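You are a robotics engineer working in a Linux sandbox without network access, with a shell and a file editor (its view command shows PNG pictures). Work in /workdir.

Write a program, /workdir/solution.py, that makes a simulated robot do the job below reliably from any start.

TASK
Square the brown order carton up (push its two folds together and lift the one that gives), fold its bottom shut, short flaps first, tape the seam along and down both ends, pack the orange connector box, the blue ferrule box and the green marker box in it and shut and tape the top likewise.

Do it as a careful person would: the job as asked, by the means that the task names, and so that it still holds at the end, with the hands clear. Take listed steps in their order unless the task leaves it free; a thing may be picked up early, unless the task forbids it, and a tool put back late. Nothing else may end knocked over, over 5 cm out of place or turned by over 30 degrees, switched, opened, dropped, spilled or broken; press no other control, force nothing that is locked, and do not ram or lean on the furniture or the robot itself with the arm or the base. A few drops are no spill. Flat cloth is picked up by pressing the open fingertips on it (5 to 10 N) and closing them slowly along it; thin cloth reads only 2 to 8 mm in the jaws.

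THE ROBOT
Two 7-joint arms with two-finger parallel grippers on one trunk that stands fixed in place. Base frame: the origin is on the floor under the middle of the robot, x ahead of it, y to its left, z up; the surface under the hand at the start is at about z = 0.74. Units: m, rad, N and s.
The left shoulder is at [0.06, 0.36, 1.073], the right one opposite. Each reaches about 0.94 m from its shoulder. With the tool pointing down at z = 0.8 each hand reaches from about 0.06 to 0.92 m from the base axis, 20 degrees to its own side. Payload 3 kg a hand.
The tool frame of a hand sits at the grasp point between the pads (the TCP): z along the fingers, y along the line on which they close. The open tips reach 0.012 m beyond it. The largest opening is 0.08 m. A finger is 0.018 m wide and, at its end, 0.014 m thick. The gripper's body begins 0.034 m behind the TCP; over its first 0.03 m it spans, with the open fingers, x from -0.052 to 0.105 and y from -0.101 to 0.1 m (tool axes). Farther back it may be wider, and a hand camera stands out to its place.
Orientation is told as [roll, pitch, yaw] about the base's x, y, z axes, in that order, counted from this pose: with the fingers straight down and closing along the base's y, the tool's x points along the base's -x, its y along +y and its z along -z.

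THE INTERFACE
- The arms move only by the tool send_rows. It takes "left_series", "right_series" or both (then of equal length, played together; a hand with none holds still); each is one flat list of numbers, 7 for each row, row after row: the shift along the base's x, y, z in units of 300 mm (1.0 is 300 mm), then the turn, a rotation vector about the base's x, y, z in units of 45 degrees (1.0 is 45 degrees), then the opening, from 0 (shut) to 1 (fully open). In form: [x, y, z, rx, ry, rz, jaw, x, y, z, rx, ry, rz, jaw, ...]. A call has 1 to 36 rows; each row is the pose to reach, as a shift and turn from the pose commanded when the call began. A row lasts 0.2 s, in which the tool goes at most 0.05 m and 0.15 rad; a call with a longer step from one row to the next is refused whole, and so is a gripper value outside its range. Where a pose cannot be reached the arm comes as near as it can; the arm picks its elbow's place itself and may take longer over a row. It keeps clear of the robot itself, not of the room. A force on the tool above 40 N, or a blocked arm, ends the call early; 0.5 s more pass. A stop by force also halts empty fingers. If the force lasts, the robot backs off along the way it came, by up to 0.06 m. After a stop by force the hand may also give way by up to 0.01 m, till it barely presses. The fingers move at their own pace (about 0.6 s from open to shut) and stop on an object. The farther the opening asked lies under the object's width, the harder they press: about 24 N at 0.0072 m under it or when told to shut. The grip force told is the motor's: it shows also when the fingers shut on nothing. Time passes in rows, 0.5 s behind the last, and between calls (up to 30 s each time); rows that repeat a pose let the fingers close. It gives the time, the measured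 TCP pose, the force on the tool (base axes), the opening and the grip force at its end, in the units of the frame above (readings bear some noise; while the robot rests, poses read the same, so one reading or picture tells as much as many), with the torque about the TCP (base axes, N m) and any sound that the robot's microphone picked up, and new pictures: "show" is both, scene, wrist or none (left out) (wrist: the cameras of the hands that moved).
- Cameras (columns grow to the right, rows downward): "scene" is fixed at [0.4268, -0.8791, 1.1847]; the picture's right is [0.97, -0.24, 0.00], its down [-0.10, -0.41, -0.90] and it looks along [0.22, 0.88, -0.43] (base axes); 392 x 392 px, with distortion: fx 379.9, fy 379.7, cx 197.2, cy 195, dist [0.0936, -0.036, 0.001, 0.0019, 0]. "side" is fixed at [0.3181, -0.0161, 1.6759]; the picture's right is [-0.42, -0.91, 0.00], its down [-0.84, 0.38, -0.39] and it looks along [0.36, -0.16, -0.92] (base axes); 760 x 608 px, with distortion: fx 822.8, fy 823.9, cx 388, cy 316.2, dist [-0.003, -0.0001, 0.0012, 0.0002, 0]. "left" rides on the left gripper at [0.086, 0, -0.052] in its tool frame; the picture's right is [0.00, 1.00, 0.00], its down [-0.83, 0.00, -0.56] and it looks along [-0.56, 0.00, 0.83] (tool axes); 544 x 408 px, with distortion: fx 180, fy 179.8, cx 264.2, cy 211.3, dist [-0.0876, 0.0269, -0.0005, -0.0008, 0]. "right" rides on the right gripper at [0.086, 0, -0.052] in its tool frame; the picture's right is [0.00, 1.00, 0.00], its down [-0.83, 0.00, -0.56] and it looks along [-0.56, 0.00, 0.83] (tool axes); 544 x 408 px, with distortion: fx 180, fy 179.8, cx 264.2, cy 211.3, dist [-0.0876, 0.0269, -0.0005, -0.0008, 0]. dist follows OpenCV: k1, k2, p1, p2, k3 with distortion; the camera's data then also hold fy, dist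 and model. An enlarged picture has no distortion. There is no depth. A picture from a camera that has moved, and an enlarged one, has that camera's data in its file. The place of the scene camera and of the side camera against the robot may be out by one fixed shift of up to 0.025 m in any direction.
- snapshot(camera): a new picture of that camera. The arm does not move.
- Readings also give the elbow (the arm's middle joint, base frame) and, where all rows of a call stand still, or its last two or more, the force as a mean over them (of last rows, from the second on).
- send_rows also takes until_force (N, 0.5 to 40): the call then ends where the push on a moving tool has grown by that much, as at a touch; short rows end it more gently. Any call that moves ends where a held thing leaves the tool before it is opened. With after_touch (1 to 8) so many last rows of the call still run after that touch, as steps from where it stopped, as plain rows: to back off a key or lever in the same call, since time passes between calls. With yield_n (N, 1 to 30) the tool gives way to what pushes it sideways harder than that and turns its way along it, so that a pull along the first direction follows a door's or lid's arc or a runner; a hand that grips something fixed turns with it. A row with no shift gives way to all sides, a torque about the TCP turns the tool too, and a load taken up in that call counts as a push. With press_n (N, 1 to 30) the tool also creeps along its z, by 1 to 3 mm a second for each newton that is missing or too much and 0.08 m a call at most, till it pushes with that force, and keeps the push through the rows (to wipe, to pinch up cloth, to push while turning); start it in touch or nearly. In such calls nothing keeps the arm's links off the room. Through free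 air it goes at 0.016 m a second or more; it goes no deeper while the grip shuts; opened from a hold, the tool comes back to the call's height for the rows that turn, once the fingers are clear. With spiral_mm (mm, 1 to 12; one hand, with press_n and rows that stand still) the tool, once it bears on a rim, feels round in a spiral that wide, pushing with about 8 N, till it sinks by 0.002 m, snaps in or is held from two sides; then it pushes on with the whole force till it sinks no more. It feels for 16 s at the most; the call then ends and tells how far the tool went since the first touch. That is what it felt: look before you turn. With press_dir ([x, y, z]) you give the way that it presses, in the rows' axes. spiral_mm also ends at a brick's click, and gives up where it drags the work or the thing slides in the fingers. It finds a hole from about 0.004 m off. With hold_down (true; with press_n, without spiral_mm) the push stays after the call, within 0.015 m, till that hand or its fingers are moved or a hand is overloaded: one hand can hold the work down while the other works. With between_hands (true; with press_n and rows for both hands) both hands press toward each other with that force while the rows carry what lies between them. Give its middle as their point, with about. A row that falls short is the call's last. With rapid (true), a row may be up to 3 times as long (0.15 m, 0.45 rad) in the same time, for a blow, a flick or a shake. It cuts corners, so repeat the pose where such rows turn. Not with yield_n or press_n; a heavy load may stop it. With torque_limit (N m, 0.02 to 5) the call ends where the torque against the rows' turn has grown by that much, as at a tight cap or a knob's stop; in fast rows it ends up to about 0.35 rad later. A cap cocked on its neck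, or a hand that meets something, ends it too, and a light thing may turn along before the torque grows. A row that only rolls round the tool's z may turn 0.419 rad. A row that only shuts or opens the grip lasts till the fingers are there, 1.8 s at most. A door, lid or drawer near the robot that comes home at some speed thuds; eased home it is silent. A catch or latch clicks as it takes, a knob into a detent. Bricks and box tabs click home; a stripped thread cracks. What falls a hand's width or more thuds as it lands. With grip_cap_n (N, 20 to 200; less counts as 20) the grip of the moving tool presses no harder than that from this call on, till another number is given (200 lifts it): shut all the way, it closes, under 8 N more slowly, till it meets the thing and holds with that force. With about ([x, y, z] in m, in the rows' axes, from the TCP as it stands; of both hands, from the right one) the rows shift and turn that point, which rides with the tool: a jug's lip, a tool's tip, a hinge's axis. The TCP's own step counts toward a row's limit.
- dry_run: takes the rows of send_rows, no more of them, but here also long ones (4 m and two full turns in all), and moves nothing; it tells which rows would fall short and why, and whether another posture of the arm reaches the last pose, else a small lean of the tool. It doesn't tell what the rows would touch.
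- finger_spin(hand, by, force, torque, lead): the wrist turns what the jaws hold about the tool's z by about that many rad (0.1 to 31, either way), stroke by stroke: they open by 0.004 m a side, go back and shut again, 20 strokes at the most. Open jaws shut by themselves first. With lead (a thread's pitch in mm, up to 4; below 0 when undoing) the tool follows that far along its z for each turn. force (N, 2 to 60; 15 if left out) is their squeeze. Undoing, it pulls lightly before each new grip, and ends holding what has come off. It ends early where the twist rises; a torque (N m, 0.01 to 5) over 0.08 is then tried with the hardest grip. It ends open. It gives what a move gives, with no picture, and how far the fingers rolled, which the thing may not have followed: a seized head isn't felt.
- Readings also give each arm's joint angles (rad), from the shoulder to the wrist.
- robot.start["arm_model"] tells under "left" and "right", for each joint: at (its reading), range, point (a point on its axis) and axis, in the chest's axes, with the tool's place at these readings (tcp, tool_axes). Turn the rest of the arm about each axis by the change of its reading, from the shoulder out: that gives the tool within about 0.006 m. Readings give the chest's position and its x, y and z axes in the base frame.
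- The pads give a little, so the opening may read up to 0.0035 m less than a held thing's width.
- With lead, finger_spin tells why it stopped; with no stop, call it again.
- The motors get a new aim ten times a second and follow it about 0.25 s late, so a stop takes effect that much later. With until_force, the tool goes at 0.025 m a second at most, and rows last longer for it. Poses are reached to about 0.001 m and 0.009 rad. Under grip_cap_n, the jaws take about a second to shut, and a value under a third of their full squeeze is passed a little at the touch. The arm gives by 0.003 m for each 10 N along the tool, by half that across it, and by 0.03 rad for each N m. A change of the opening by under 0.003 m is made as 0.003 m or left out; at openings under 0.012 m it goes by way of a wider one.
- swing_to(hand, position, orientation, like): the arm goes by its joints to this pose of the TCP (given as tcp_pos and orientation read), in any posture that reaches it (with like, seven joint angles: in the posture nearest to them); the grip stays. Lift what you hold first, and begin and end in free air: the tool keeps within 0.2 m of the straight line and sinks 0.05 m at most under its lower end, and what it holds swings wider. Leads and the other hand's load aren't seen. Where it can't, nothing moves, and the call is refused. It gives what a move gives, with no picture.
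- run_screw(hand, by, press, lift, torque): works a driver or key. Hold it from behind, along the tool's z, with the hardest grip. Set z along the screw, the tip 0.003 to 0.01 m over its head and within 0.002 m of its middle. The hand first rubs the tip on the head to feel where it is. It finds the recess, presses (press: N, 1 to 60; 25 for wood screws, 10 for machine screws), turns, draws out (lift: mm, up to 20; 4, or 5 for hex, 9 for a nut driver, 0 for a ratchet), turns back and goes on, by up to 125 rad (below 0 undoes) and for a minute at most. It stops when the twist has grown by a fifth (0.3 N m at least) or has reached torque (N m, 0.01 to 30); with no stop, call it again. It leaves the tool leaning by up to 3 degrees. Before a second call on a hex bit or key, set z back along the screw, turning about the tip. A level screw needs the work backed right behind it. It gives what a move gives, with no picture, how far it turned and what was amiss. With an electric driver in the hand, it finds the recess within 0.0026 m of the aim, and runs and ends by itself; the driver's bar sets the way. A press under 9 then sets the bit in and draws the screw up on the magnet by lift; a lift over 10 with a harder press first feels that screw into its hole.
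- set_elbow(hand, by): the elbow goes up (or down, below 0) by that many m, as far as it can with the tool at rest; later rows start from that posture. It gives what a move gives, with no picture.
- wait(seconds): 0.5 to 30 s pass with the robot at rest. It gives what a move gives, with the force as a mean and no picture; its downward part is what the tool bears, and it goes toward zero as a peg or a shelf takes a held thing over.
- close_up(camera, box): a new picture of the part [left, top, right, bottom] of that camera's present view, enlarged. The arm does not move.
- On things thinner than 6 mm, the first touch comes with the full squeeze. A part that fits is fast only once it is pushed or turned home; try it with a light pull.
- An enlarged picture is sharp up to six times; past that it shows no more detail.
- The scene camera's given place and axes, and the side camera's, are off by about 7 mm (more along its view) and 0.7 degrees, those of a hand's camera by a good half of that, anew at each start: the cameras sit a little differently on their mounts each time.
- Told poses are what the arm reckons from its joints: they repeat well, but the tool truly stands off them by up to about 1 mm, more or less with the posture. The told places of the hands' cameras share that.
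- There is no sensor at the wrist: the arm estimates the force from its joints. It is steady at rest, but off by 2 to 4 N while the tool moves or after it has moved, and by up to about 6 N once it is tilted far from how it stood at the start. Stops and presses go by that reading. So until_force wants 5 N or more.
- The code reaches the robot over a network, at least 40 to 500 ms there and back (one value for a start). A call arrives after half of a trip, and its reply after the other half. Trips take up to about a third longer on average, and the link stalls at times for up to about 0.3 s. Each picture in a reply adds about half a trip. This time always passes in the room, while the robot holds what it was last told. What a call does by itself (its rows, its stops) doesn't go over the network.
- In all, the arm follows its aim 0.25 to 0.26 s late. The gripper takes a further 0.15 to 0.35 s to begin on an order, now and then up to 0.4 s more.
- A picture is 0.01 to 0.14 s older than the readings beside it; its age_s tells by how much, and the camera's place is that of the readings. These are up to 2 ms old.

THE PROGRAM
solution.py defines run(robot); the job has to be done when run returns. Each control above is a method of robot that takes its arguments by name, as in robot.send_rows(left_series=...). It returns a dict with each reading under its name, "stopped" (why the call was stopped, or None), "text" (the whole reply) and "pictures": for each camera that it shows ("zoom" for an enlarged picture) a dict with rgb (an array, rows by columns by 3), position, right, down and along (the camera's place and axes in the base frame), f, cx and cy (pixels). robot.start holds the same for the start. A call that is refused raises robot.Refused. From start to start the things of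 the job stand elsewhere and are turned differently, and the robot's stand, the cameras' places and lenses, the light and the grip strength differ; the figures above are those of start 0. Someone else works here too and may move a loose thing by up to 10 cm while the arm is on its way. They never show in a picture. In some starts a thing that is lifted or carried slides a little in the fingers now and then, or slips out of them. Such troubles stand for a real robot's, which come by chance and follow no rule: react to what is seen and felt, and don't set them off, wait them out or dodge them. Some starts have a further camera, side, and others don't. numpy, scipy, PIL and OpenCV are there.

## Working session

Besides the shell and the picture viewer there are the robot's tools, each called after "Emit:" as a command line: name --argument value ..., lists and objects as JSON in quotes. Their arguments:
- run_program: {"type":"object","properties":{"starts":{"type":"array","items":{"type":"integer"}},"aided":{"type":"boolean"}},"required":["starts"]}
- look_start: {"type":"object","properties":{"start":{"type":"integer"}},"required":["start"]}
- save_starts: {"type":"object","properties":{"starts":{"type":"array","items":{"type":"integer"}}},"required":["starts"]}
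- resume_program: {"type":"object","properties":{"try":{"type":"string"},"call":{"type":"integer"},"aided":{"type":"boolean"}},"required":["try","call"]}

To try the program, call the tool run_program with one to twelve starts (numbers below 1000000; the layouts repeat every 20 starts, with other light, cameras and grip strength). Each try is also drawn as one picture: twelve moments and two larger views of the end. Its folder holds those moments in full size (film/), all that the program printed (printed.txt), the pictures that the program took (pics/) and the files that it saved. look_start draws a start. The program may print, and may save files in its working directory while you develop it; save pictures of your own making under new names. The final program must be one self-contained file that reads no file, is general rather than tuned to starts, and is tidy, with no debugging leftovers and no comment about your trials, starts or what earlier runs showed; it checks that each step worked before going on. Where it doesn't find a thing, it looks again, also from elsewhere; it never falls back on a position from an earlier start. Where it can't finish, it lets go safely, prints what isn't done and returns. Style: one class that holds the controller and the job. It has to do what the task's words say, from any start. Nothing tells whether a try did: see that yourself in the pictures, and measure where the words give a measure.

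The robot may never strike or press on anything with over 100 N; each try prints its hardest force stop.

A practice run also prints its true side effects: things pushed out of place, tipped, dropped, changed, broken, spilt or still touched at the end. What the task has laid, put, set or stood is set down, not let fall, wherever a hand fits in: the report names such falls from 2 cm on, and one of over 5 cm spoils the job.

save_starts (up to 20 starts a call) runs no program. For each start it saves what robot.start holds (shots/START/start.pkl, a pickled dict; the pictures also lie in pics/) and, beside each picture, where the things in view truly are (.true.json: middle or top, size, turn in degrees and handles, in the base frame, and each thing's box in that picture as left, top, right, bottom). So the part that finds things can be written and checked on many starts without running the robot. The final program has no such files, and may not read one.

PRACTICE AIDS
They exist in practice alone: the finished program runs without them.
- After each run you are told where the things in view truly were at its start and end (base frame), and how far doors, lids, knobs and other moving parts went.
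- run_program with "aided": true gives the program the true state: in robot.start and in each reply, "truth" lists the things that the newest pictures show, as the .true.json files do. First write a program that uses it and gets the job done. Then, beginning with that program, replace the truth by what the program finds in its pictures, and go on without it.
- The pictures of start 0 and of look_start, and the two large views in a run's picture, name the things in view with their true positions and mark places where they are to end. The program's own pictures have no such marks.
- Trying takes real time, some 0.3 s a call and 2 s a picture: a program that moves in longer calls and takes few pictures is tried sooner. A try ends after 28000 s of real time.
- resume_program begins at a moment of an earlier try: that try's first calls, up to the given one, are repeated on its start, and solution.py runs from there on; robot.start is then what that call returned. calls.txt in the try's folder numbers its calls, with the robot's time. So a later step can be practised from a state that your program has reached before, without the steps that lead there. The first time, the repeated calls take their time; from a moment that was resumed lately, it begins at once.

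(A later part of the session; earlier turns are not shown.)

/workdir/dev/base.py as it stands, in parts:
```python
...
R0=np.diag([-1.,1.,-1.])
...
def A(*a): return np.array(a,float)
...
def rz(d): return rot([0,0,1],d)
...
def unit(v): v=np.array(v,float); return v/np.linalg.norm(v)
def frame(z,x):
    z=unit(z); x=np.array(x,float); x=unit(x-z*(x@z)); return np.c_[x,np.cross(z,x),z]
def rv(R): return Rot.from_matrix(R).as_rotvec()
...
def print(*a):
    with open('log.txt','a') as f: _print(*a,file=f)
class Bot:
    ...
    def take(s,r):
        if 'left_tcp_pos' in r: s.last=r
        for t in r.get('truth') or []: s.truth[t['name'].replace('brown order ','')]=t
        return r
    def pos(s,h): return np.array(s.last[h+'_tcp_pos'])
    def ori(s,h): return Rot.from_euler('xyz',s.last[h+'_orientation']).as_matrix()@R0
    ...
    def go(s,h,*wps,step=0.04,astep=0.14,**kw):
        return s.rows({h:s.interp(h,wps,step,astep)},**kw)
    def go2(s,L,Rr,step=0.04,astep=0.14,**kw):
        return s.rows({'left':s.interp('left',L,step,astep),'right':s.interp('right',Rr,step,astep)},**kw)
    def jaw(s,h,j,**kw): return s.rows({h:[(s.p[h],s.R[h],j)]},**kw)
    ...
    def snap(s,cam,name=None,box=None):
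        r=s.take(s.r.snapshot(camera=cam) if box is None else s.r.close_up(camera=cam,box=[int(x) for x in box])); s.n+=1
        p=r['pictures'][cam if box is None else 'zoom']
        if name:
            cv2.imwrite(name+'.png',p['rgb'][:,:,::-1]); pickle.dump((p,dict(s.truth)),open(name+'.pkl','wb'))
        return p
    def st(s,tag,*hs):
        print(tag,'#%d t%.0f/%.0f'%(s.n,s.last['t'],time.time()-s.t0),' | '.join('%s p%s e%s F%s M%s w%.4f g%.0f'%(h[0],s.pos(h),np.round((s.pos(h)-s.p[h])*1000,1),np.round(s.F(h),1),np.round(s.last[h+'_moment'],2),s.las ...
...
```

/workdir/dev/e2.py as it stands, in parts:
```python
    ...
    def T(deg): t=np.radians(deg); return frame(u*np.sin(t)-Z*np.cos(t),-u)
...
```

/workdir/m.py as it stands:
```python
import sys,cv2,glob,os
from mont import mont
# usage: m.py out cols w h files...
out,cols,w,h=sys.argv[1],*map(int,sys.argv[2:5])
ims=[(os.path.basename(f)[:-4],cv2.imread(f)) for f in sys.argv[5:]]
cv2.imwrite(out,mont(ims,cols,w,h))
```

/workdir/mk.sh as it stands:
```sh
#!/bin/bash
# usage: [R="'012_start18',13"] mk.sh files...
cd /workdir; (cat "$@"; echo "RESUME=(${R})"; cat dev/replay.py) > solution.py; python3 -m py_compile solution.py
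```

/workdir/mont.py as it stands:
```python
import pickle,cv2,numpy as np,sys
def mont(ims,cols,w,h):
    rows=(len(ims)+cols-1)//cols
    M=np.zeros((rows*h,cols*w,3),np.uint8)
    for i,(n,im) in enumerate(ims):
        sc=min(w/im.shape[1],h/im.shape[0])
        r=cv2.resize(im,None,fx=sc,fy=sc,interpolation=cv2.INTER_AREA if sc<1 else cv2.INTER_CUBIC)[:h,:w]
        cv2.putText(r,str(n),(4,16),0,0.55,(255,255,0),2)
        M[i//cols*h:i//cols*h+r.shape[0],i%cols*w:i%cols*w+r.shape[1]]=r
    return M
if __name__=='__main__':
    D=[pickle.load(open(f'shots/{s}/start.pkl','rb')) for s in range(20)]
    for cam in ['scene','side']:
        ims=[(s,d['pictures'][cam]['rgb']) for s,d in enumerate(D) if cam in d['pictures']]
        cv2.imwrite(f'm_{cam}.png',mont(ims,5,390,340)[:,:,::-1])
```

View /workdir/runs/016_start18/film.png

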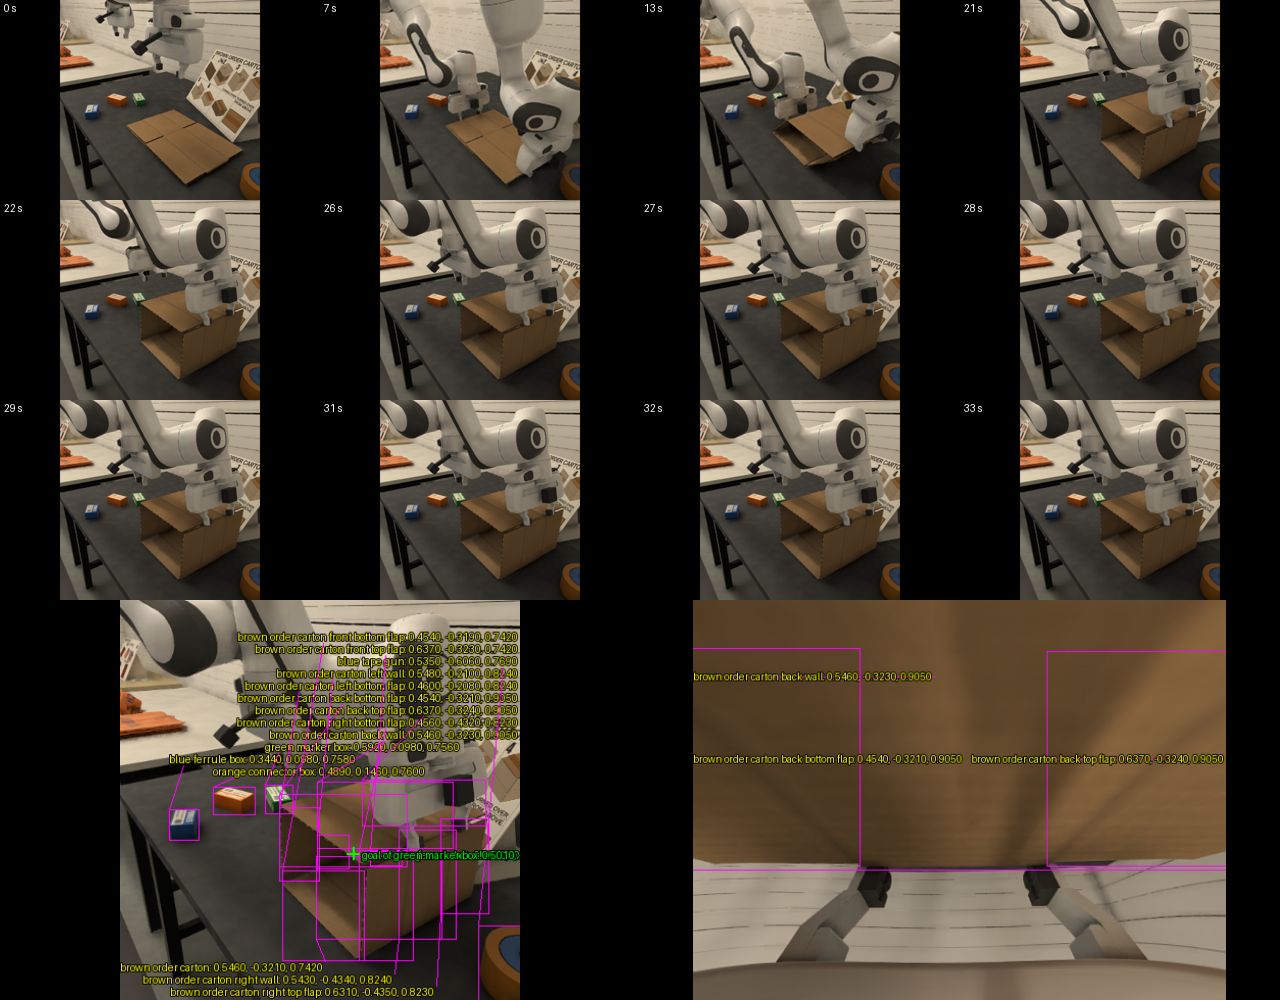

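```bash
cd /workdir; python - <<E
import json
t=json.load(open('shots/18/pics/'+sorted(f for f in __import__('os').listdir('shots/18/pics') if f.endswith('true.json'))[0])) if __import__('os').path.exists('shots/18/pics') else None
print(t)
E
ls shots/18; ls runs/00*/ | head -60; cat runs/016_start18/printed.txt
```

```text
{'time_s': 0.0, 'things': [{'name': 'brown order carton', 'centre': [0.549, -0.192, 0.742], 'size': [0.22, 0.101, 0.004], 'yaw': -91.0, 'tilt': 0, 'foot_top_z': [0.74, 0.743], 'box': [66, 118, 164, 171]}, {'name': 'orange connector box', 'centre': [0.489, 0.146, 0.76], 'size': [0.09, 0.052, 0.04], 'yaw': 115.0, 'tilt': 0, 'foot_top_z': [0.74, 0.78], 'box': [232, 86, 292, 138]}, {'name': 'brown order carton inside', 'top': [0.504, -0.191, 0.823], 'size': [0.208, 0.148], 'yaw': -91.0}, {'name': 'blue ferrule box', 'centre': [0.344, 0.098, 0.758], 'size': [0.08, 0.05, 0.036], 'yaw': -116.0, 'tilt': 0, 'foot_top_z': [0.74, 0.776], 'box': [192, -26, 261, 41]}, {'name': 'green marker box', 'centre': [0.592, 0.098, 0.756], 'size': [0.1, 0.048, 0.032], 'yaw': -107.0, 'tilt': 0, 'foot_top_z': [0.74, 0.772], 'box': [214, 146, 266, 185]}, {'name': 'brown order carton back bottom flap', 'centre': [0.454, -0.35, 0.751], 'handles': [[0.421, -0.385, 0.751]], 'moves': 'turns', 'axis': [-0.02, -1.0, 0.0], 'pivot': [0.495, -0.351, 0.751], 'now': 0.0, 'shut_open': [90.0, 0.0], 'box': [-111, 36, 64, 121]}, {'name': 'brown order carton right bottom flap', 'centre': [0.457, -0.38, 0.745], 'handles': [[0.426, -0.354, 0.744]], 'moves': 'turns', 'axis': [0.02, 1.0, -0.03], 'pivot': [0.498, -0.381, 0.745], 'now': -0.0, 'shut_open': [90.0, 0.0]}, {'name': 'brown order carton back wall', 'centre': [0.546, -0.352, 0.751], 'moves': 'turns', 'axis': [-1.0, 0.02, 0.0], 'pivot': [0.543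, -0.462, 0.749], 'now': 178.0, 'shut_open': [90.0, 0.0], 'box': [-92, 105, 95, 170]}, {'name': 'brown order carton right wall', 'centre': [0.545, -0.382, 0.745], 'moves': 'turns', 'axis': [-1.0, 0.02, 0.0], 'pivot': [0.547, -0.302, 0.743], 'now': 2.0, 'shut_open': [90.0, 0.0]}, {'name': 'brown order carton front bottom flap', 'centre': [0.458, -0.19, 0.742], 'handles': [[0.426, -0.154, 0.742]], 'moves': 'turns', 'axis': [0.02, 1.0, 0.0], 'pivot': [0.498, -0.191, 0.742], 'now': 0.0, 'shut_open': [90.0, 0.0], 'box': [29, 64, 149, 121]}, {'name': 'brown order carton left bottom flap', 'centre': [0.462, -0.16, 0.748], 'handles': [[0.429, -0.185, 0.749]], 'moves': 'turns', 'axis': [-0.02, -1.0, 0.03], 'pivot': [0.503, -0.161, 0.748], 'now': 0.0, 'shut_open': [90.0, 0.0], 'box': [33, 67, 148, 124]}, {'name': 'brown order carton back top flap', 'centre': [0.637, -0.354, 0.751], 'handles': [[0.669, -0.354, 0.751]], 'moves': 'turns', 'axis': [0.02, 1.0, 0.0], 'pivot': [0.596, -0.353, 0.751], 'now': 0.0, 'shut_open': [90.0, 0.0], 'box': [-8, 168, 108, 201]}, {'name': 'brown order carton left wall', 'centre': [0.55, -0.162, 0.748], 'moves': 'turns', 'axis': [-1.0, 0.02, 0.0], 'pivot': [0.548, -0.242, 0.749], 'now': 2.0, 'shut_open': [90.0, 0.0], 'box': [67, 121, 163, 170]}, {'name': 'brown order carton right top flap', 'centre': [0.632, -0.384, 0.745], 'handles': [[0.665, -0.385, 0.745]], 'moves': 'turns', 'axis': [-0.02, -1.0, 0.03], 'pivot': [0.592, -0.383, 0.745], 'now': -0.0, 'shut_open': [90.0, 0.0]}, {'name': 'brown order carton front top flap', 'centre': [0.64, -0.194, 0.742], 'handles': [[0.673, -0.195, 0.742]], 'moves': 'turns', 'axis': [-0.02, -1.0, 0.0], 'pivot': [0.6, -0.193, 0.742], 'now': 0.0, 'shut_open': [90.0, 0.0], 'box': [92, 169, 171, 200]}, {'name': 'brown order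 carton left top flap', 'centre': [0.637, -0.164, 0.748], 'handles': [[0.669, -0.164, 0.748]], 'moves': 'turns', 'axis': [0.02, 1.0, -0.03], 'pivot': [0.596, -0.163, 0.748], 'now': 0.0, 'shut_open': [90.0, 0.0], 'box': [93, 167, 170, 200]}]}
pics
start.pkl
runs/002_start16/:
calls.txt
film
film.png
gun.png
leaf.png
leaf1.png
leaf2.png
pics
printed.txt
solution.py

runs/003_start12/:
calls.txt
film
film.png
pics
printed.txt
s1.pkl
s1.png
s1z.pkl
s1z.png
s2.pkl
s2.png
s2z.pkl
s2z.png
s3.pkl
s3.png
s3z.pkl
s3z.png
solution.py
top.pkl
top.png
topn.pkl
topn.png
topnz.pkl
topnz.png
topz.pkl
topz.png

runs/004_start17/:
calls.txt
film
film.png
pics
printed.txt
s1.pkl
s1.png
s1z.pkl
s1z.png
s2.pkl
s2.png
s2z.pkl
s2z.png
s3.pkl
s3.png
s3z.pkl
s3z.png
solution.py
top.pkl
```

```bash
cd /workdir; python m.py v.png 3 520 420 runs/002_start16/leaf1.png runs/002_start16/leaf2.png runs/002_start16/gun.png runs/003_start12/s1z.png runs/003_start12/s2z.png runs/003_start12/topz.png
```

```text
(no output)
```

View /workdir/v.png

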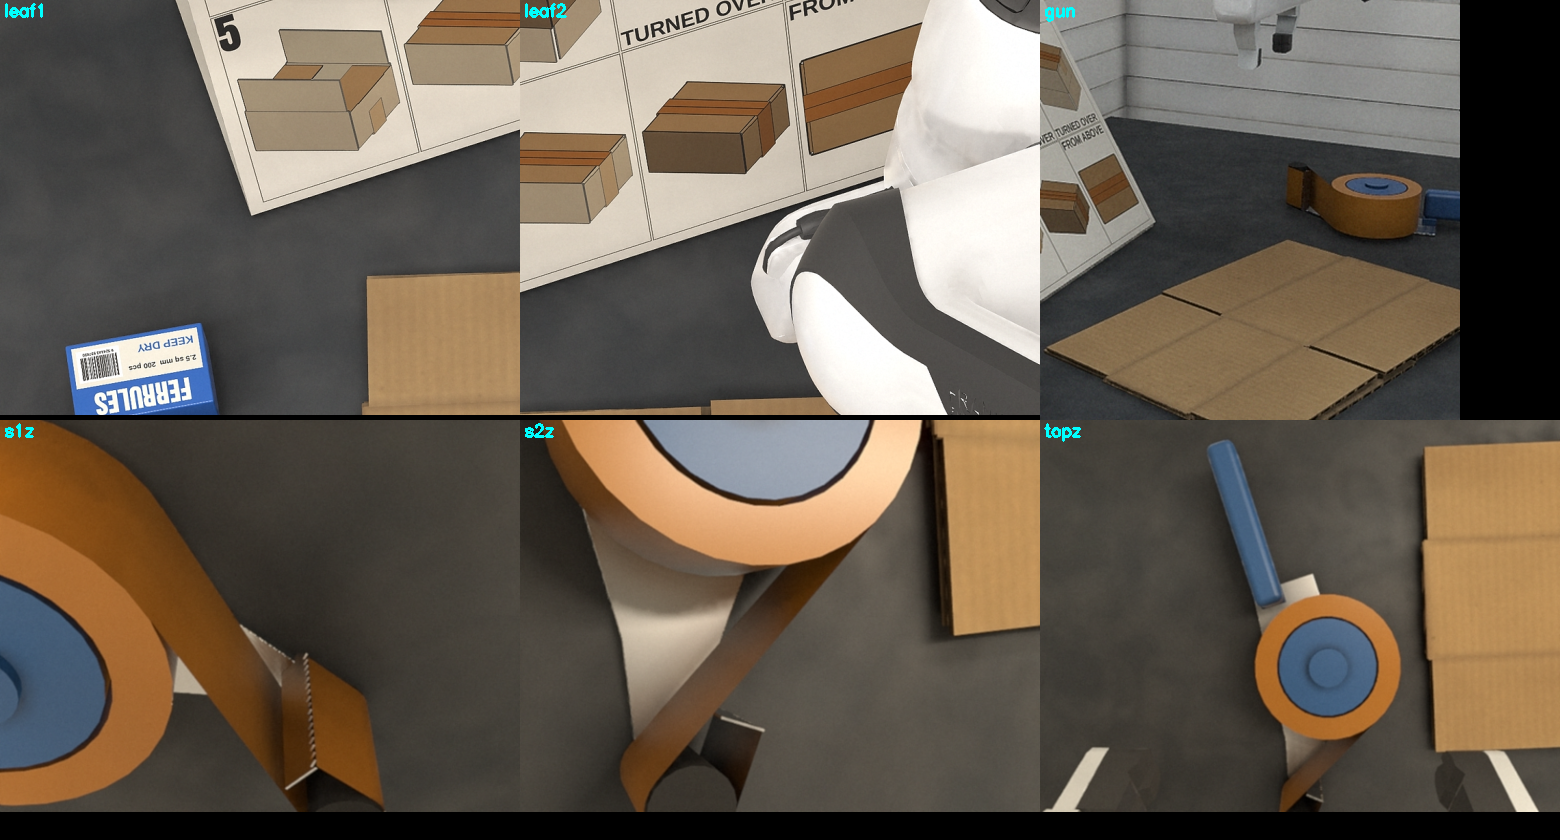

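```bash
mkdir -p /workdir/dev; cd /workdir; cat > dev/kin.py <<'E'
import numpy as np, pickle, glob, sys
sys.path.insert(0,'/workdir/dev')
from scipy.spatial.transform import Rotation as Rot
exec(open('/workdir/dev/base.py').read().split('_print=print')[0])
S=pickle.load(open('/workdir/shots/18/start.pkl','rb'))
CH=np.array([0,0,1.073])
def rod(a,t):
    K=np.array([[0,-a[2],a[1]],[a[2],0,-a[0]],[-a[1],a[0],0]]); return np.eye(3)+np.sin(t)*K+(1-np.cos(t))*K@K
class Arm:
    def __init__(s,h):
        m=S['arm_model'][h]; s.h=h
        s.q0=np.array(m['at']); s.lim=np.array(m['range']); s.P=np.array(m['point'])+CH; s.ax=np.array([unit(a) for a in m['axis']])
        s.tcp=np.array(m['tcp'])+CH; s.T=np.array(m['tool_axes']).T
    def fk(s,q):
        R=np.eye(3); t=np.zeros(3); P=[];AX=[]
        for i in range(7):
            p=R@s.P[i]+t; a=R@s.ax[i]; P.append(p); AX.append(a)
            Ri=rod(a,q[i]-s.q0[i]); R=Ri@R; t=Ri@(t-p)+p
        return R@s.tcp+t,R@s.T,np.array(P),np.array(AX)
    def ik(s,p,R,q,it=40,ns=0.):
        q=q.copy()
        for k in range(it):
            pp,RR,P,AX=s.fk(q); e=np.r_[p-pp,rv(R@RR.T)*.3]
            if np.abs(e).max()<2e-4 and k>1: break
            J=np.r_[np.cross(AX,pp-P).T,AX.T*.3]
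            w=np.ones(7)
            for _ in range(3):
                Jw=J*w; Ji=Jw.T@np.linalg.inv(Jw@Jw.T+1e-4*np.eye(6)); dq=w*(Ji@e)
                if ns:
                    m=np.minimum(q-s.lim[:,0],s.lim[:,1]-q); g=np.sign(s.lim.mean(1)-q)*np.maximum(0,.5-m)
                    dq+=ns*w*((np.eye(7)-Ji@Jw)@g)
                bad=((q+dq<s.lim[:,0])|(q+dq>s.lim[:,1]))&(w>0)
                if not bad.any(): break
                w[bad]=0
            q=np.clip(q+dq*min(1,.3/max(1e-9,np.abs(dq).max())),s.lim[:,0],s.lim[:,1])
        return q,np.linalg.norm(e)
    def path(s,q,wps,ns=.1):
        out=[];worst=0
        for p1,R1 in wps:
            p,R=s.fk(q)[:2]; d=rv(R1@R.T); n=int(max(np.linalg.norm(p1-p)/.04,np.linalg.norm(d)/.14))+1; worst=0;mm=9
            for i in range(1,n+1):
                q,e=s.ik(p+(p1-p)*i/n,Rot.from_rotvec(d*i/n).as_matrix()@R,q,ns=ns); worst=max(worst,e); mm=min(mm,s.margin(q))
            out.append((q,worst,mm))
        return out
    def margin(s,q): return np.minimum(q-s.lim[:,0],s.lim[:,1]-q).min()
    def sols(s,p,R,n=30,seed=0):
        rng=np.random.default_rng(seed); out=[]
        for i in range(n):
            q,e=s.ik(p,R,rng.uniform(s.lim[:,0],s.lim[:,1])*.6+.4*s.q0,it=80,ns=.3)
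            if e<1e-3: out.append(q)
        return sorted(out,key=lambda q:-s.margin(q))
ARM={h:Arm(h) for h in('left','right')}
if __name__=='__main__':
    prev=None
    for i in range(0,40):
        try: n,r=pickle.load(open('/workdir/runs/016_start18/rep/%d.pkl'%i,'rb'))
        except: break
        if 'left_tcp_pos' not in r: continue
        for h in('left','right'):
            q=np.array(r[h+'_joint angles']); p=np.array(r[h+'_tcp_pos']); R=Rot.from_euler('xyz',r[h+'_orientation']).as_matrix()@R0
            if prev and np.abs(q-prev[h]).max()>.02:
                qq=ARM[h].path(prev[h],[(p,R)])[0][0]
                print(i,h[0],q.round(2),(qq-q).round(2),(ARM[h].fk(q)[0]-p).round(4))
        prev={h:np.array(r[h+'_joint angles']) for h in('left','right')}
E
python dev/kin.py
```

```text
1 l [ 0.44  0.64  0.28  1.83 -0.26  0.71 -0.72] [ 0.01 -0.   -0.01  0.    0.01 -0.   -0.01] [ 0.0001  0.0002 -0.0007]
1 r [-0.24  0.3  -0.02  2.4   0.01  0.45  1.32] [-0.02 -0.    0.02  0.   -0.01 -0.    0.01] [ 0.0005 -0.0003  0.0003]
2 l [ 0.39  0.8   0.3   1.84 -0.24  0.45 -0.78] [ 0.  0. -0.  0.  0.  0. -0.] [ 0.0002 -0.0003  0.0003]
2 r [-0.39  0.51  0.12  2.33  0.22  0.35  1.1 ] [ 0.  0.  0. -0.  0. -0. -0.] [-0.0002 -0.0004  0.    ]
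3 l [ 0.41  0.82  0.3   1.81 -0.24  0.47 -0.77] [ 0.  0. -0. -0.  0. -0. -0.] [-0.      0.0005 -0.0002]
3 r [-0.36  0.5   0.12  2.34  0.22  0.34  1.13] [-0. -0.  0.  0. -0. -0.  0.] [ 0.0001  0.0003 -0.0002]
4 r [-0.29  0.21  0.12  2.42  0.21  0.55  1.24] [-0. -0.  0. -0. -0.  0. -0.] [-0.0005 -0.0001 -0.0007]
7 l [ 0.5   0.9   0.3   1.64 -0.24  0.56 -0.71] [ 0. -0.  0.  0.  0.  0. -0.] [0.0009 0.     0.0005]
7 r [-0.36  0.23  0.08  2.37  0.21  0.58  1.13] [-0.01  0.    0.    0.    0.   -0.    0.  ] [0.0003 0.0003 0.0002]
8 l [ 0.33  0.92  0.44  1.75 -0.18  0.33 -0.85] [ 0.   -0.   -0.    0.    0.01 -0.   -0.  ] [0.0008 0.0001 0.0004]
8 r [-0.24  0.14  0.04  2.42 -0.01  0.58  1.4 ] [-0. -0.  0.  0.  0. -0. -0.] [-0.0001  0.0003 -0.0006]
9 l [ 0.48  1.03  0.41  1.51 -0.18  0.44 -0.78] [ 0. -0. -0.  0.  0. -0. -0.] [ 0.0001  0.0002 -0.0006]
9 r [-0.32  0.18 -0.01  2.36  0.01  0.6   1.25] [-0. -0.  0.  0. -0.  0.  0.] [ 0.0004  0.     -0.    ]
11 l [ 0.25  1.12  0.64  1.63 -0.14  0.19 -0.98] [ 0.   -0.   -0.    0.    0.01  0.   -0.01] [ 0.0002 -0.0006  0.0002]
11 r [-0.11  0.09 -0.02  2.41 -0.48  0.67  1.85] [ 0.01 -0.   -0.01  0.    0.   -0.   -0.  ] [ 0.0003 -0.0006  0.0001]
13 l [ 0.11  0.53  0.67  1.88 -0.08  0.6  -0.85] [-0.01  0.    0.    0.   -0.   -0.    0.  ] [-0.0003 -0.0007 -0.0001]
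17 l [ 0.68  0.43  0.32  1.77 -0.23  0.94  1.09] [ 0.06 -0.01 -0.07  0.    0.04 -0.   -0.02] [ 0.     -0.0005 -0.0007]
20 l [ 0.69  0.44  0.31  1.77 -0.26  0.92  1.11] [-0. -0.  0.  0. -0. -0. -0.] [-0.0002 -0.0006 -0.0004]
```

```bash
cd /workdir; cat > /tmp/t1.py <<'E'
from kin import *
a=ARM['right']
def gunR(nose,y): # gun axes from nose dir and y dir
    nose=unit(nose); y=unit(y); return np.c_[nose,y,np.cross(nose,y)]
for cam in (1,-1):
  for gam in (0,30):
    # tool in gun frame: z=-gz tilted toward nose by gam ; x=cam*gx
    TG=frame([np.sin(np.radians(gam)),0,-np.cos(np.radians(gam))],[cam,0,0]); grip=A(-.048,-.017,0); roller=A(.14,-.05,0)
    Rg=rz(18); pg=A(.562,-.501,.769)
    q=a.q0.copy()
    wp=[(pg+Rg@grip+Z*.1,rz(18+(-90 if cam==1 else 0))@R0),(pg+Rg@grip,Rg@TG),(pg+Rg@grip+Z*.2,Rg@TG)]
    o=a.path(q,wp); print('cam',cam,'gam',gam,'pick',o[1][0].round(2),o[1][1]>1e-3,round(o[1][2],2)); q=o[-1][0]
    for myaw in (90,135,180):
        m=rz(myaw)@A(1,0,0); c=A(.48,-.12,.74)
        def G(g,pos):
            t=np.radians(g); nose=m*np.cos(t)+Z*np.sin(t); y=m*np.sin(t)-Z*np.cos(t); Rg=gunR(nose,y)
            return (pos+Rg@(grip-roller),Rg@TG)
        wp=[G(-80,c-m*.2+Z*.2),G(-80,c-m*.1225+Z*.05),G(-90,c-m*.1225+Z*.11),G(-120,c+m*.11+Z*.195),G(-150,c+m*.1225+Z*.05)]
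        o=a.path(q,wp)
        print('  m',myaw)
        for (qq,e,mm),w in zip(o,wp): print('     ',w[0].round(2),qq.round(2),'FAIL' if e>1e-3 else '',round(mm,2),'elbow',a.fk(qq)[2][3].round(2))
E
PYTHONPATH=dev python /tmp/t1.py
```

```text
Traceback (most recent call last):
  File "/tmp/t1.py", line 1, in <module>
    from kin import *
  File "/workdir/dev/kin.py", line 4, in <module>
    exec(open('/workdir/dev/base.py').read().split('_print=print')[0])
    ~~~~^^^^^^^^^^^^^^^^^^^^^^^^^^^^^^^^^^^^^^^^^^^^^^^^^^^^^^^^^^^^^^
  File "<string>", line 1, in <module>
ModuleNotFoundError: No module named 'cv2'
```

```bash
cd /workdir; echo $PYTHONPATH; cp /tmp/t1.py dev/t1.py; python dev/t1.py
```

```text
cam 1 gam 0 pick [ 0.21  0.54 -0.48  2.35  0.67  0.39  1.99] False 0.08
  m 90
      [ 0.48 -0.39  1.12] [ 2.51  0.71 -2.62  2.98 -0.32 -0.55  0.73] FAIL 0.02 elbow [-0.04 -0.24  1.36]
      [ 0.48 -0.31  0.97] [ 2.17  1.43 -1.14  2.98  0.55 -0.55  1.54] FAIL 0.02 elbow [-0.06 -0.06  1.08]
      [ 0.48 -0.28  1.04] [ 2.23  1.72 -1.31  2.98  0.22 -0.55  1.68] FAIL 0.01 elbow [-0.07 -0.07  1.01]
      [0.48 0.06 1.11] [ 2.4   1.5  -1.67  2.47 -0.12 -0.07  1.05]  0.04 elbow [-0.12 -0.09  1.1 ]
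      [0.48 0.15 0.91] [ 2.3   1.71 -1.37  2.1  -0.27  0.2   1.03]  0.01 elbow [-0.09 -0.07  1.01]
  m 135
      [ 0.67 -0.31  1.12] [ 0.42  0.85 -1.13  2.76  1.25  2.27  2.07] FAIL 0.01 elbow [ 0.33 -0.32  1.26]
      [ 0.61 -0.25  0.97] [ 0.03  1.03 -0.41  2.7   1.42  2.69  2.07] FAIL 0.01 elbow [ 0.37 -0.38  1.17]
      [ 0.59 -0.23  1.04] [-0.92  0.96  0.44  2.75  1.53  1.85  2.07] FAIL 0.01 elbow [ 0.27 -0.58  1.19]
      [0.36 0.   1.11] [-1.15  1.25  1.64  2.87  2.83  0.95  1.56] FAIL 0.0 elbow [ 0.26 -0.6   1.18]
      [0.29 0.07 0.91] [-0.44  1.22  1.14  2.79  2.85  1.55  1.  ]  0.0 elbow [ 0.37 -0.42  1.15]
  m 180
      [ 0.75 -0.12  1.12] [ 0.96  1.06 -1.39  2.14  1.3   2.41  2.07] FAIL 0.01 elbow [ 0.29 -0.17  1.21]
      [ 0.67 -0.12  0.97] [ 0.98  1.36 -1.38  2.18  1.37  2.68  2.07] FAIL 0.01 elbow [ 0.3  -0.14  1.12]
      [ 0.64 -0.12  1.04] [ 0.69  1.04 -1.08  2.08  1.03  2.68  2.07] FAIL 0.01 elbow [ 0.33 -0.23  1.2 ]
      [ 0.3  -0.12  1.11] [ 1.39  1.33 -1.83  2.8   0.78  3.07  2.07] FAIL 0.01 elbow [ 0.19 -0.08  1.17]
      [ 0.21 -0.12  0.91] [ 1.55  1.48 -1.42  2.94  1.48  3.12  2.  ] FAIL 0.01 elbow [ 0.15 -0.05  1.09]
cam 1 gam 30 pick [-0.73  0.52  0.41  2.3   1.88  0.14  0.57] False 0.59
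  m 90
      [ 0.48 -0.39  1.12] [-0.45 -0.76  0.52  2.81  1.89  0.31 -1.46]  0.23 elbow [-0.07 -0.25  1.35]
      [ 0.48 -0.31  0.97] [-0.83 -0.63  1.18  2.81  2.81  0.47 -2.06]  0.05 elbow [ 0.01 -0.19  1.35]
      [ 0.48 -0.28  1.04] [-0.66 -0.73  1.12  2.7   2.66  0.16 -1.96]  0.11 elbow [-0.04 -0.19  1.33]
      [0.48 0.06 1.11] [-1.04 -0.85  1.85  1.85  2.57 -0.53 -1.95] FAIL 0.04 elbow [ 0.   -0.1   1.26]
      [0.48 0.15 0.91] [-1.2  -1.11  2.17  1.73  2.57 -0.53 -1.95] FAIL 0.04 elbow [ 0.01 -0.05  1.17]
  m 135
      [ 0.67 -0.31  1.12] [-2.   -0.96  1.4   2.78  1.52  1.54  2.07] FAIL 0.0 elbow [ 0.24 -0.17  1.27]
      [ 0.61 -0.25  0.97] [-2.56 -0.42  2.29  2.86  2.33  1.44  2.07] FAIL 0.0 elbow [ 0.24 -0.31  1.34]
      [ 0.59 -0.23  1.04] [-1.36  1.21  1.52  2.13  2.81 -0.18  2.02] FAIL 0.0 elbow [ 0.2  -0.63  1.18]
      [0.36 0.   1.11] [-1.37  0.88  1.82  2.73  2.81  0.54  2.02] FAIL 0.05 elbow [ 0.19 -0.57  1.29]
      [0.29 0.07 0.91] [-0.66  0.88  1.12  2.97  2.81  1.56  1.23] FAIL 0.05 elbow [ 0.32 -0.46  1.25]
  m 180
      [ 0.75 -0.12  1.12] [-1.83 -1.03  1.58  2.28  1.43  1.44  2.07] FAIL 0.01 elbow [ 0.21 -0.12  1.24]
      [ 0.67 -0.12  0.97] [-1.96 -1.03  1.81  2.38  1.48  1.51  2.07] FAIL 0.01 elbow [ 0.24 -0.13  1.22]
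      [ 0.64 -0.12  1.04] [-1.99 -1.03  1.82  2.36  1.49  1.6   2.07] FAIL 0.01 elbow [ 0.25 -0.14  1.22]
      [ 0.3  -0.12  1.11] [-1.53 -0.55  1.4   2.9   1.45  1.41  2.07] FAIL 0.01 elbow [ 0.13 -0.2   1.35]
      [ 0.21 -0.12  0.91] [-1.18  0.41  1.77  3.    2.66  0.82  1.79] FAIL 0.01 elbow [ 0.18 -0.43  1.37]
cam -1 gam 0 pick [-0.21  0.46 -0.11  2.38  0.17  0.3  -0.8 ] False 0.62
  m 90
      [ 0.48 -0.39  1.12] [ 0.87 -1.43 -1.26  2.93 -2.85  0.67 -1.32] FAIL 0.01 elbow [-0.08 -0.65  1.14]
      [ 0.48 -0.31  0.97] [-0.98 -0.85  1.59  2.95 -2.65  0.97  0.83] FAIL 0.01 elbow [-0.   -0.12  1.28]
      [ 0.48 -0.28  1.04] [-0.73 -1.01  1.33  2.9  -2.77  0.66  0.7 ]  0.09 elbow [-0.08 -0.13  1.26]
      [0.48 0.06 1.11] [-0.94 -1.65  1.3   1.96 -2.34 -0.37  0.17]  0.08 elbow [-0.06 -0.06  1.07]
      [0.48 0.15 0.91] [-1.04 -1.66  1.63  1.63 -2.63 -0.39  0.16] FAIL 0.07 elbow [-0.03 -0.05  1.04]
  m 135
      [ 0.67 -0.31  1.12] [-0.07  0.01 -0.06  2.31  2.06  1.11  0.88]  0.73 elbow [ 0.15 -0.37  1.39]
      [ 0.61 -0.25  0.97] [-0.03  0.21 -0.02  2.49  2.26  1.28  0.51]  0.55 elbow [ 0.21 -0.37  1.36]
      [ 0.59 -0.23  1.04] [ 0.01 -0.02  0.01  2.57  2.29  1.15  0.43]  0.46 elbow [ 0.14 -0.36  1.39]
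      [0.36 0.   1.11] [-0.13 -1.07  1.11  2.75  2.77  0.62  0.69] FAIL 0.1 elbow [-0.19 -0.25  1.26]
      [0.29 0.07 0.91] [-0.2  -1.4   1.77  2.52  2.86  0.29  0.77] FAIL 0.0 elbow [-0.23 -0.22  1.11]
  m 180
      [ 0.75 -0.12  1.12] [-0.01  0.57  0.08  1.55  1.57  1.5   1.2 ]  0.75 elbow [ 0.3  -0.36  1.29]
      [ 0.67 -0.12  0.97] [-0.01  0.61  0.08  1.85  1.58  1.5   0.85]  0.95 elbow [ 0.31 -0.36  1.28]
      [ 0.64 -0.12  1.04] [-0.02  0.4   0.09  2.01  1.6   1.5   0.73]  1.03 elbow [ 0.26 -0.36  1.33]
      [ 0.3  -0.12  1.11] [ 0.49 -0.68 -0.29  2.95  1.57  1.29  0.3 ] FAIL 0.09 elbow [-0.05 -0.45  1.37]
      [ 0.21 -0.12  0.91] [ 2.25 -0.34 -2.16  3.03  1.63  1.34 -1.18] FAIL 0.01 elbow [ 0.21 -0.43  1.36]
cam -1 gam 30 pick [-1.42  0.97  1.11  2.38  1.19 -0.42 -2.25] False 0.15
  m 90
      [ 0.48 -0.39  1.12] [-0.92 -1.53  1.04  2.87  1.65  0.92 -3.63] FAIL 0.02 elbow [-0.07 -0.07  1.13]
      [ 0.48 -0.31  0.97] [-0.7  -1.53  1.71  2.92  2.27  0.64 -3.63] FAIL 0.02 elbow [-0.13 -0.09  1.07]
      [ 0.48 -0.28  1.04] [-0.69 -1.53  1.51  2.87  1.91  0.6  -3.63] FAIL 0.02 elbow [-0.13 -0.1   1.09]
      [0.48 0.06 1.11] [-0.78 -1.56  1.42  2.2   0.84  0.71 -3.03]  0.12 elbow [-0.11 -0.08  1.09]
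      [0.48 0.15 0.91] [-0.94 -1.7   1.73  1.79  0.39  0.85 -2.73]  0.02 elbow [-0.06 -0.06  1.02]
  m 135
      [ 0.67 -0.31  1.12] [-1.15 -0.06  1.08  2.18  1.43  0.84  1.42]  0.5 elbow [ 0.13 -0.35  1.39]
      [ 0.61 -0.25  0.97] [-1.03  0.23  1.14  2.37  1.77  0.54  0.9 ]  0.67 elbow [ 0.18 -0.41  1.37]
      [ 0.59 -0.23  1.04] [-1.07 -0.35  1.19  2.48  1.93  0.81  1.03]  0.55 elbow [ 0.09 -0.25  1.38]
      [0.36 0.   1.11] [-0.15 -0.95  1.31  2.6   2.03  0.09  1.52]  0.34 elbow [-0.17 -0.24  1.27]
      [0.29 0.07 0.91] [-0.38 -1.46  2.05  2.3   2.37 -0.2   1.52]  0.26 elbow [-0.21 -0.17  1.07]
  m 180
      [ 0.75 -0.12  1.12] [-0.55  0.74  0.96  1.44  0.51  1.12  1.68]  0.4 elbow [ 0.31 -0.43  1.27]
      [ 0.67 -0.12  0.97] [-0.68  0.75  0.99  1.88  0.62  0.84  1.38]  0.46 elbow [ 0.3  -0.46  1.27]
      [ 0.64 -0.12  1.04] [-0.89  0.55  1.21  2.05  0.76  0.78  1.23]  0.77 elbow [ 0.24 -0.46  1.33]
      [ 0.3  -0.12  1.11] [-1.44  1.29  2.47  2.84  2.04 -0.46 -0.08]  0.0 elbow [ 0.15 -0.64  1.22]
      [ 0.21 -0.12  0.91] [-1.75  1.5   0.76  3.02  2.45  0.17 -2.75] FAIL 0.02 elbow [ 0.06 -0.68  1.04]
```

```bash
cd /workdir; cat > dev/g1.py <<'E'
def run(robot):
    S=int(os.getcwd().split('start')[-1]); var=(S//20)%3
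    b=Bot(robot); print('begin',time.time())
    g=b.truth['blue tape gun']; pg=A(*g['centre']); Rg=rz(g['yaw'])
    gam=[0,25,0][var]; gx=[-.046,-.046,-.09][var]
    TG=frame([np.sin(np.radians(gam)),0,-np.cos(np.radians(gam))],[-1,0,0]); grip=A(gx,-.017,[-.002,.003,-.004][var]); roller=A(.14,-.05,0)
    def look(n=None):
        pic=b.snap('scene',n); g=b.truth['blue tape gun']; print(g)
        Rn=b.ori('right')@TG.T; print('  expect centre',b.pos('right')-Rn@grip,'handle',b.pos('right')+Rn@(A(-.0935,-.017,0)-grip))
    b.go('right',(pg+Rg@grip+Z*.08,Rg@TG,.6),(pg+Rg@grip,Rg@TG,.6)); b.st('at','right')
    b.jaw('right',0); b.st('shut','right')
    b.go('right',(b.p['right']+Z*.1,None),step=.015); robot.wait(seconds=1); b.n+=1; b.take(robot.wait(seconds=.5)); b.n+=1; b.st('up','right'); look('a0')
    m=A(-1,0,0)
    def G(g,pos):
        t=np.radians(g); nose=m*np.cos(t)+Z*np.sin(t); y=m*np.sin(t)-Z*np.cos(t); Rg=np.c_[nose,y,np.cross(nose,y)]
        return (pos+Rg@(grip-roller),Rg@TG)
    b.go2([(A(.6,.1,.85),frame([0,-.7,-.7],[0,1,1]))],[(A(.55,-.4,1.0),None),G(-90,A(.62,-.22,.80))],step=.03,astep=.1); b.st('upright'); look('a1'); b.snap('left','a2')
    print(b.q('right'))
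    print('end',time.time())
E
./mk.sh dev/base.py dev/g1.py
```

```text
(no output)
```

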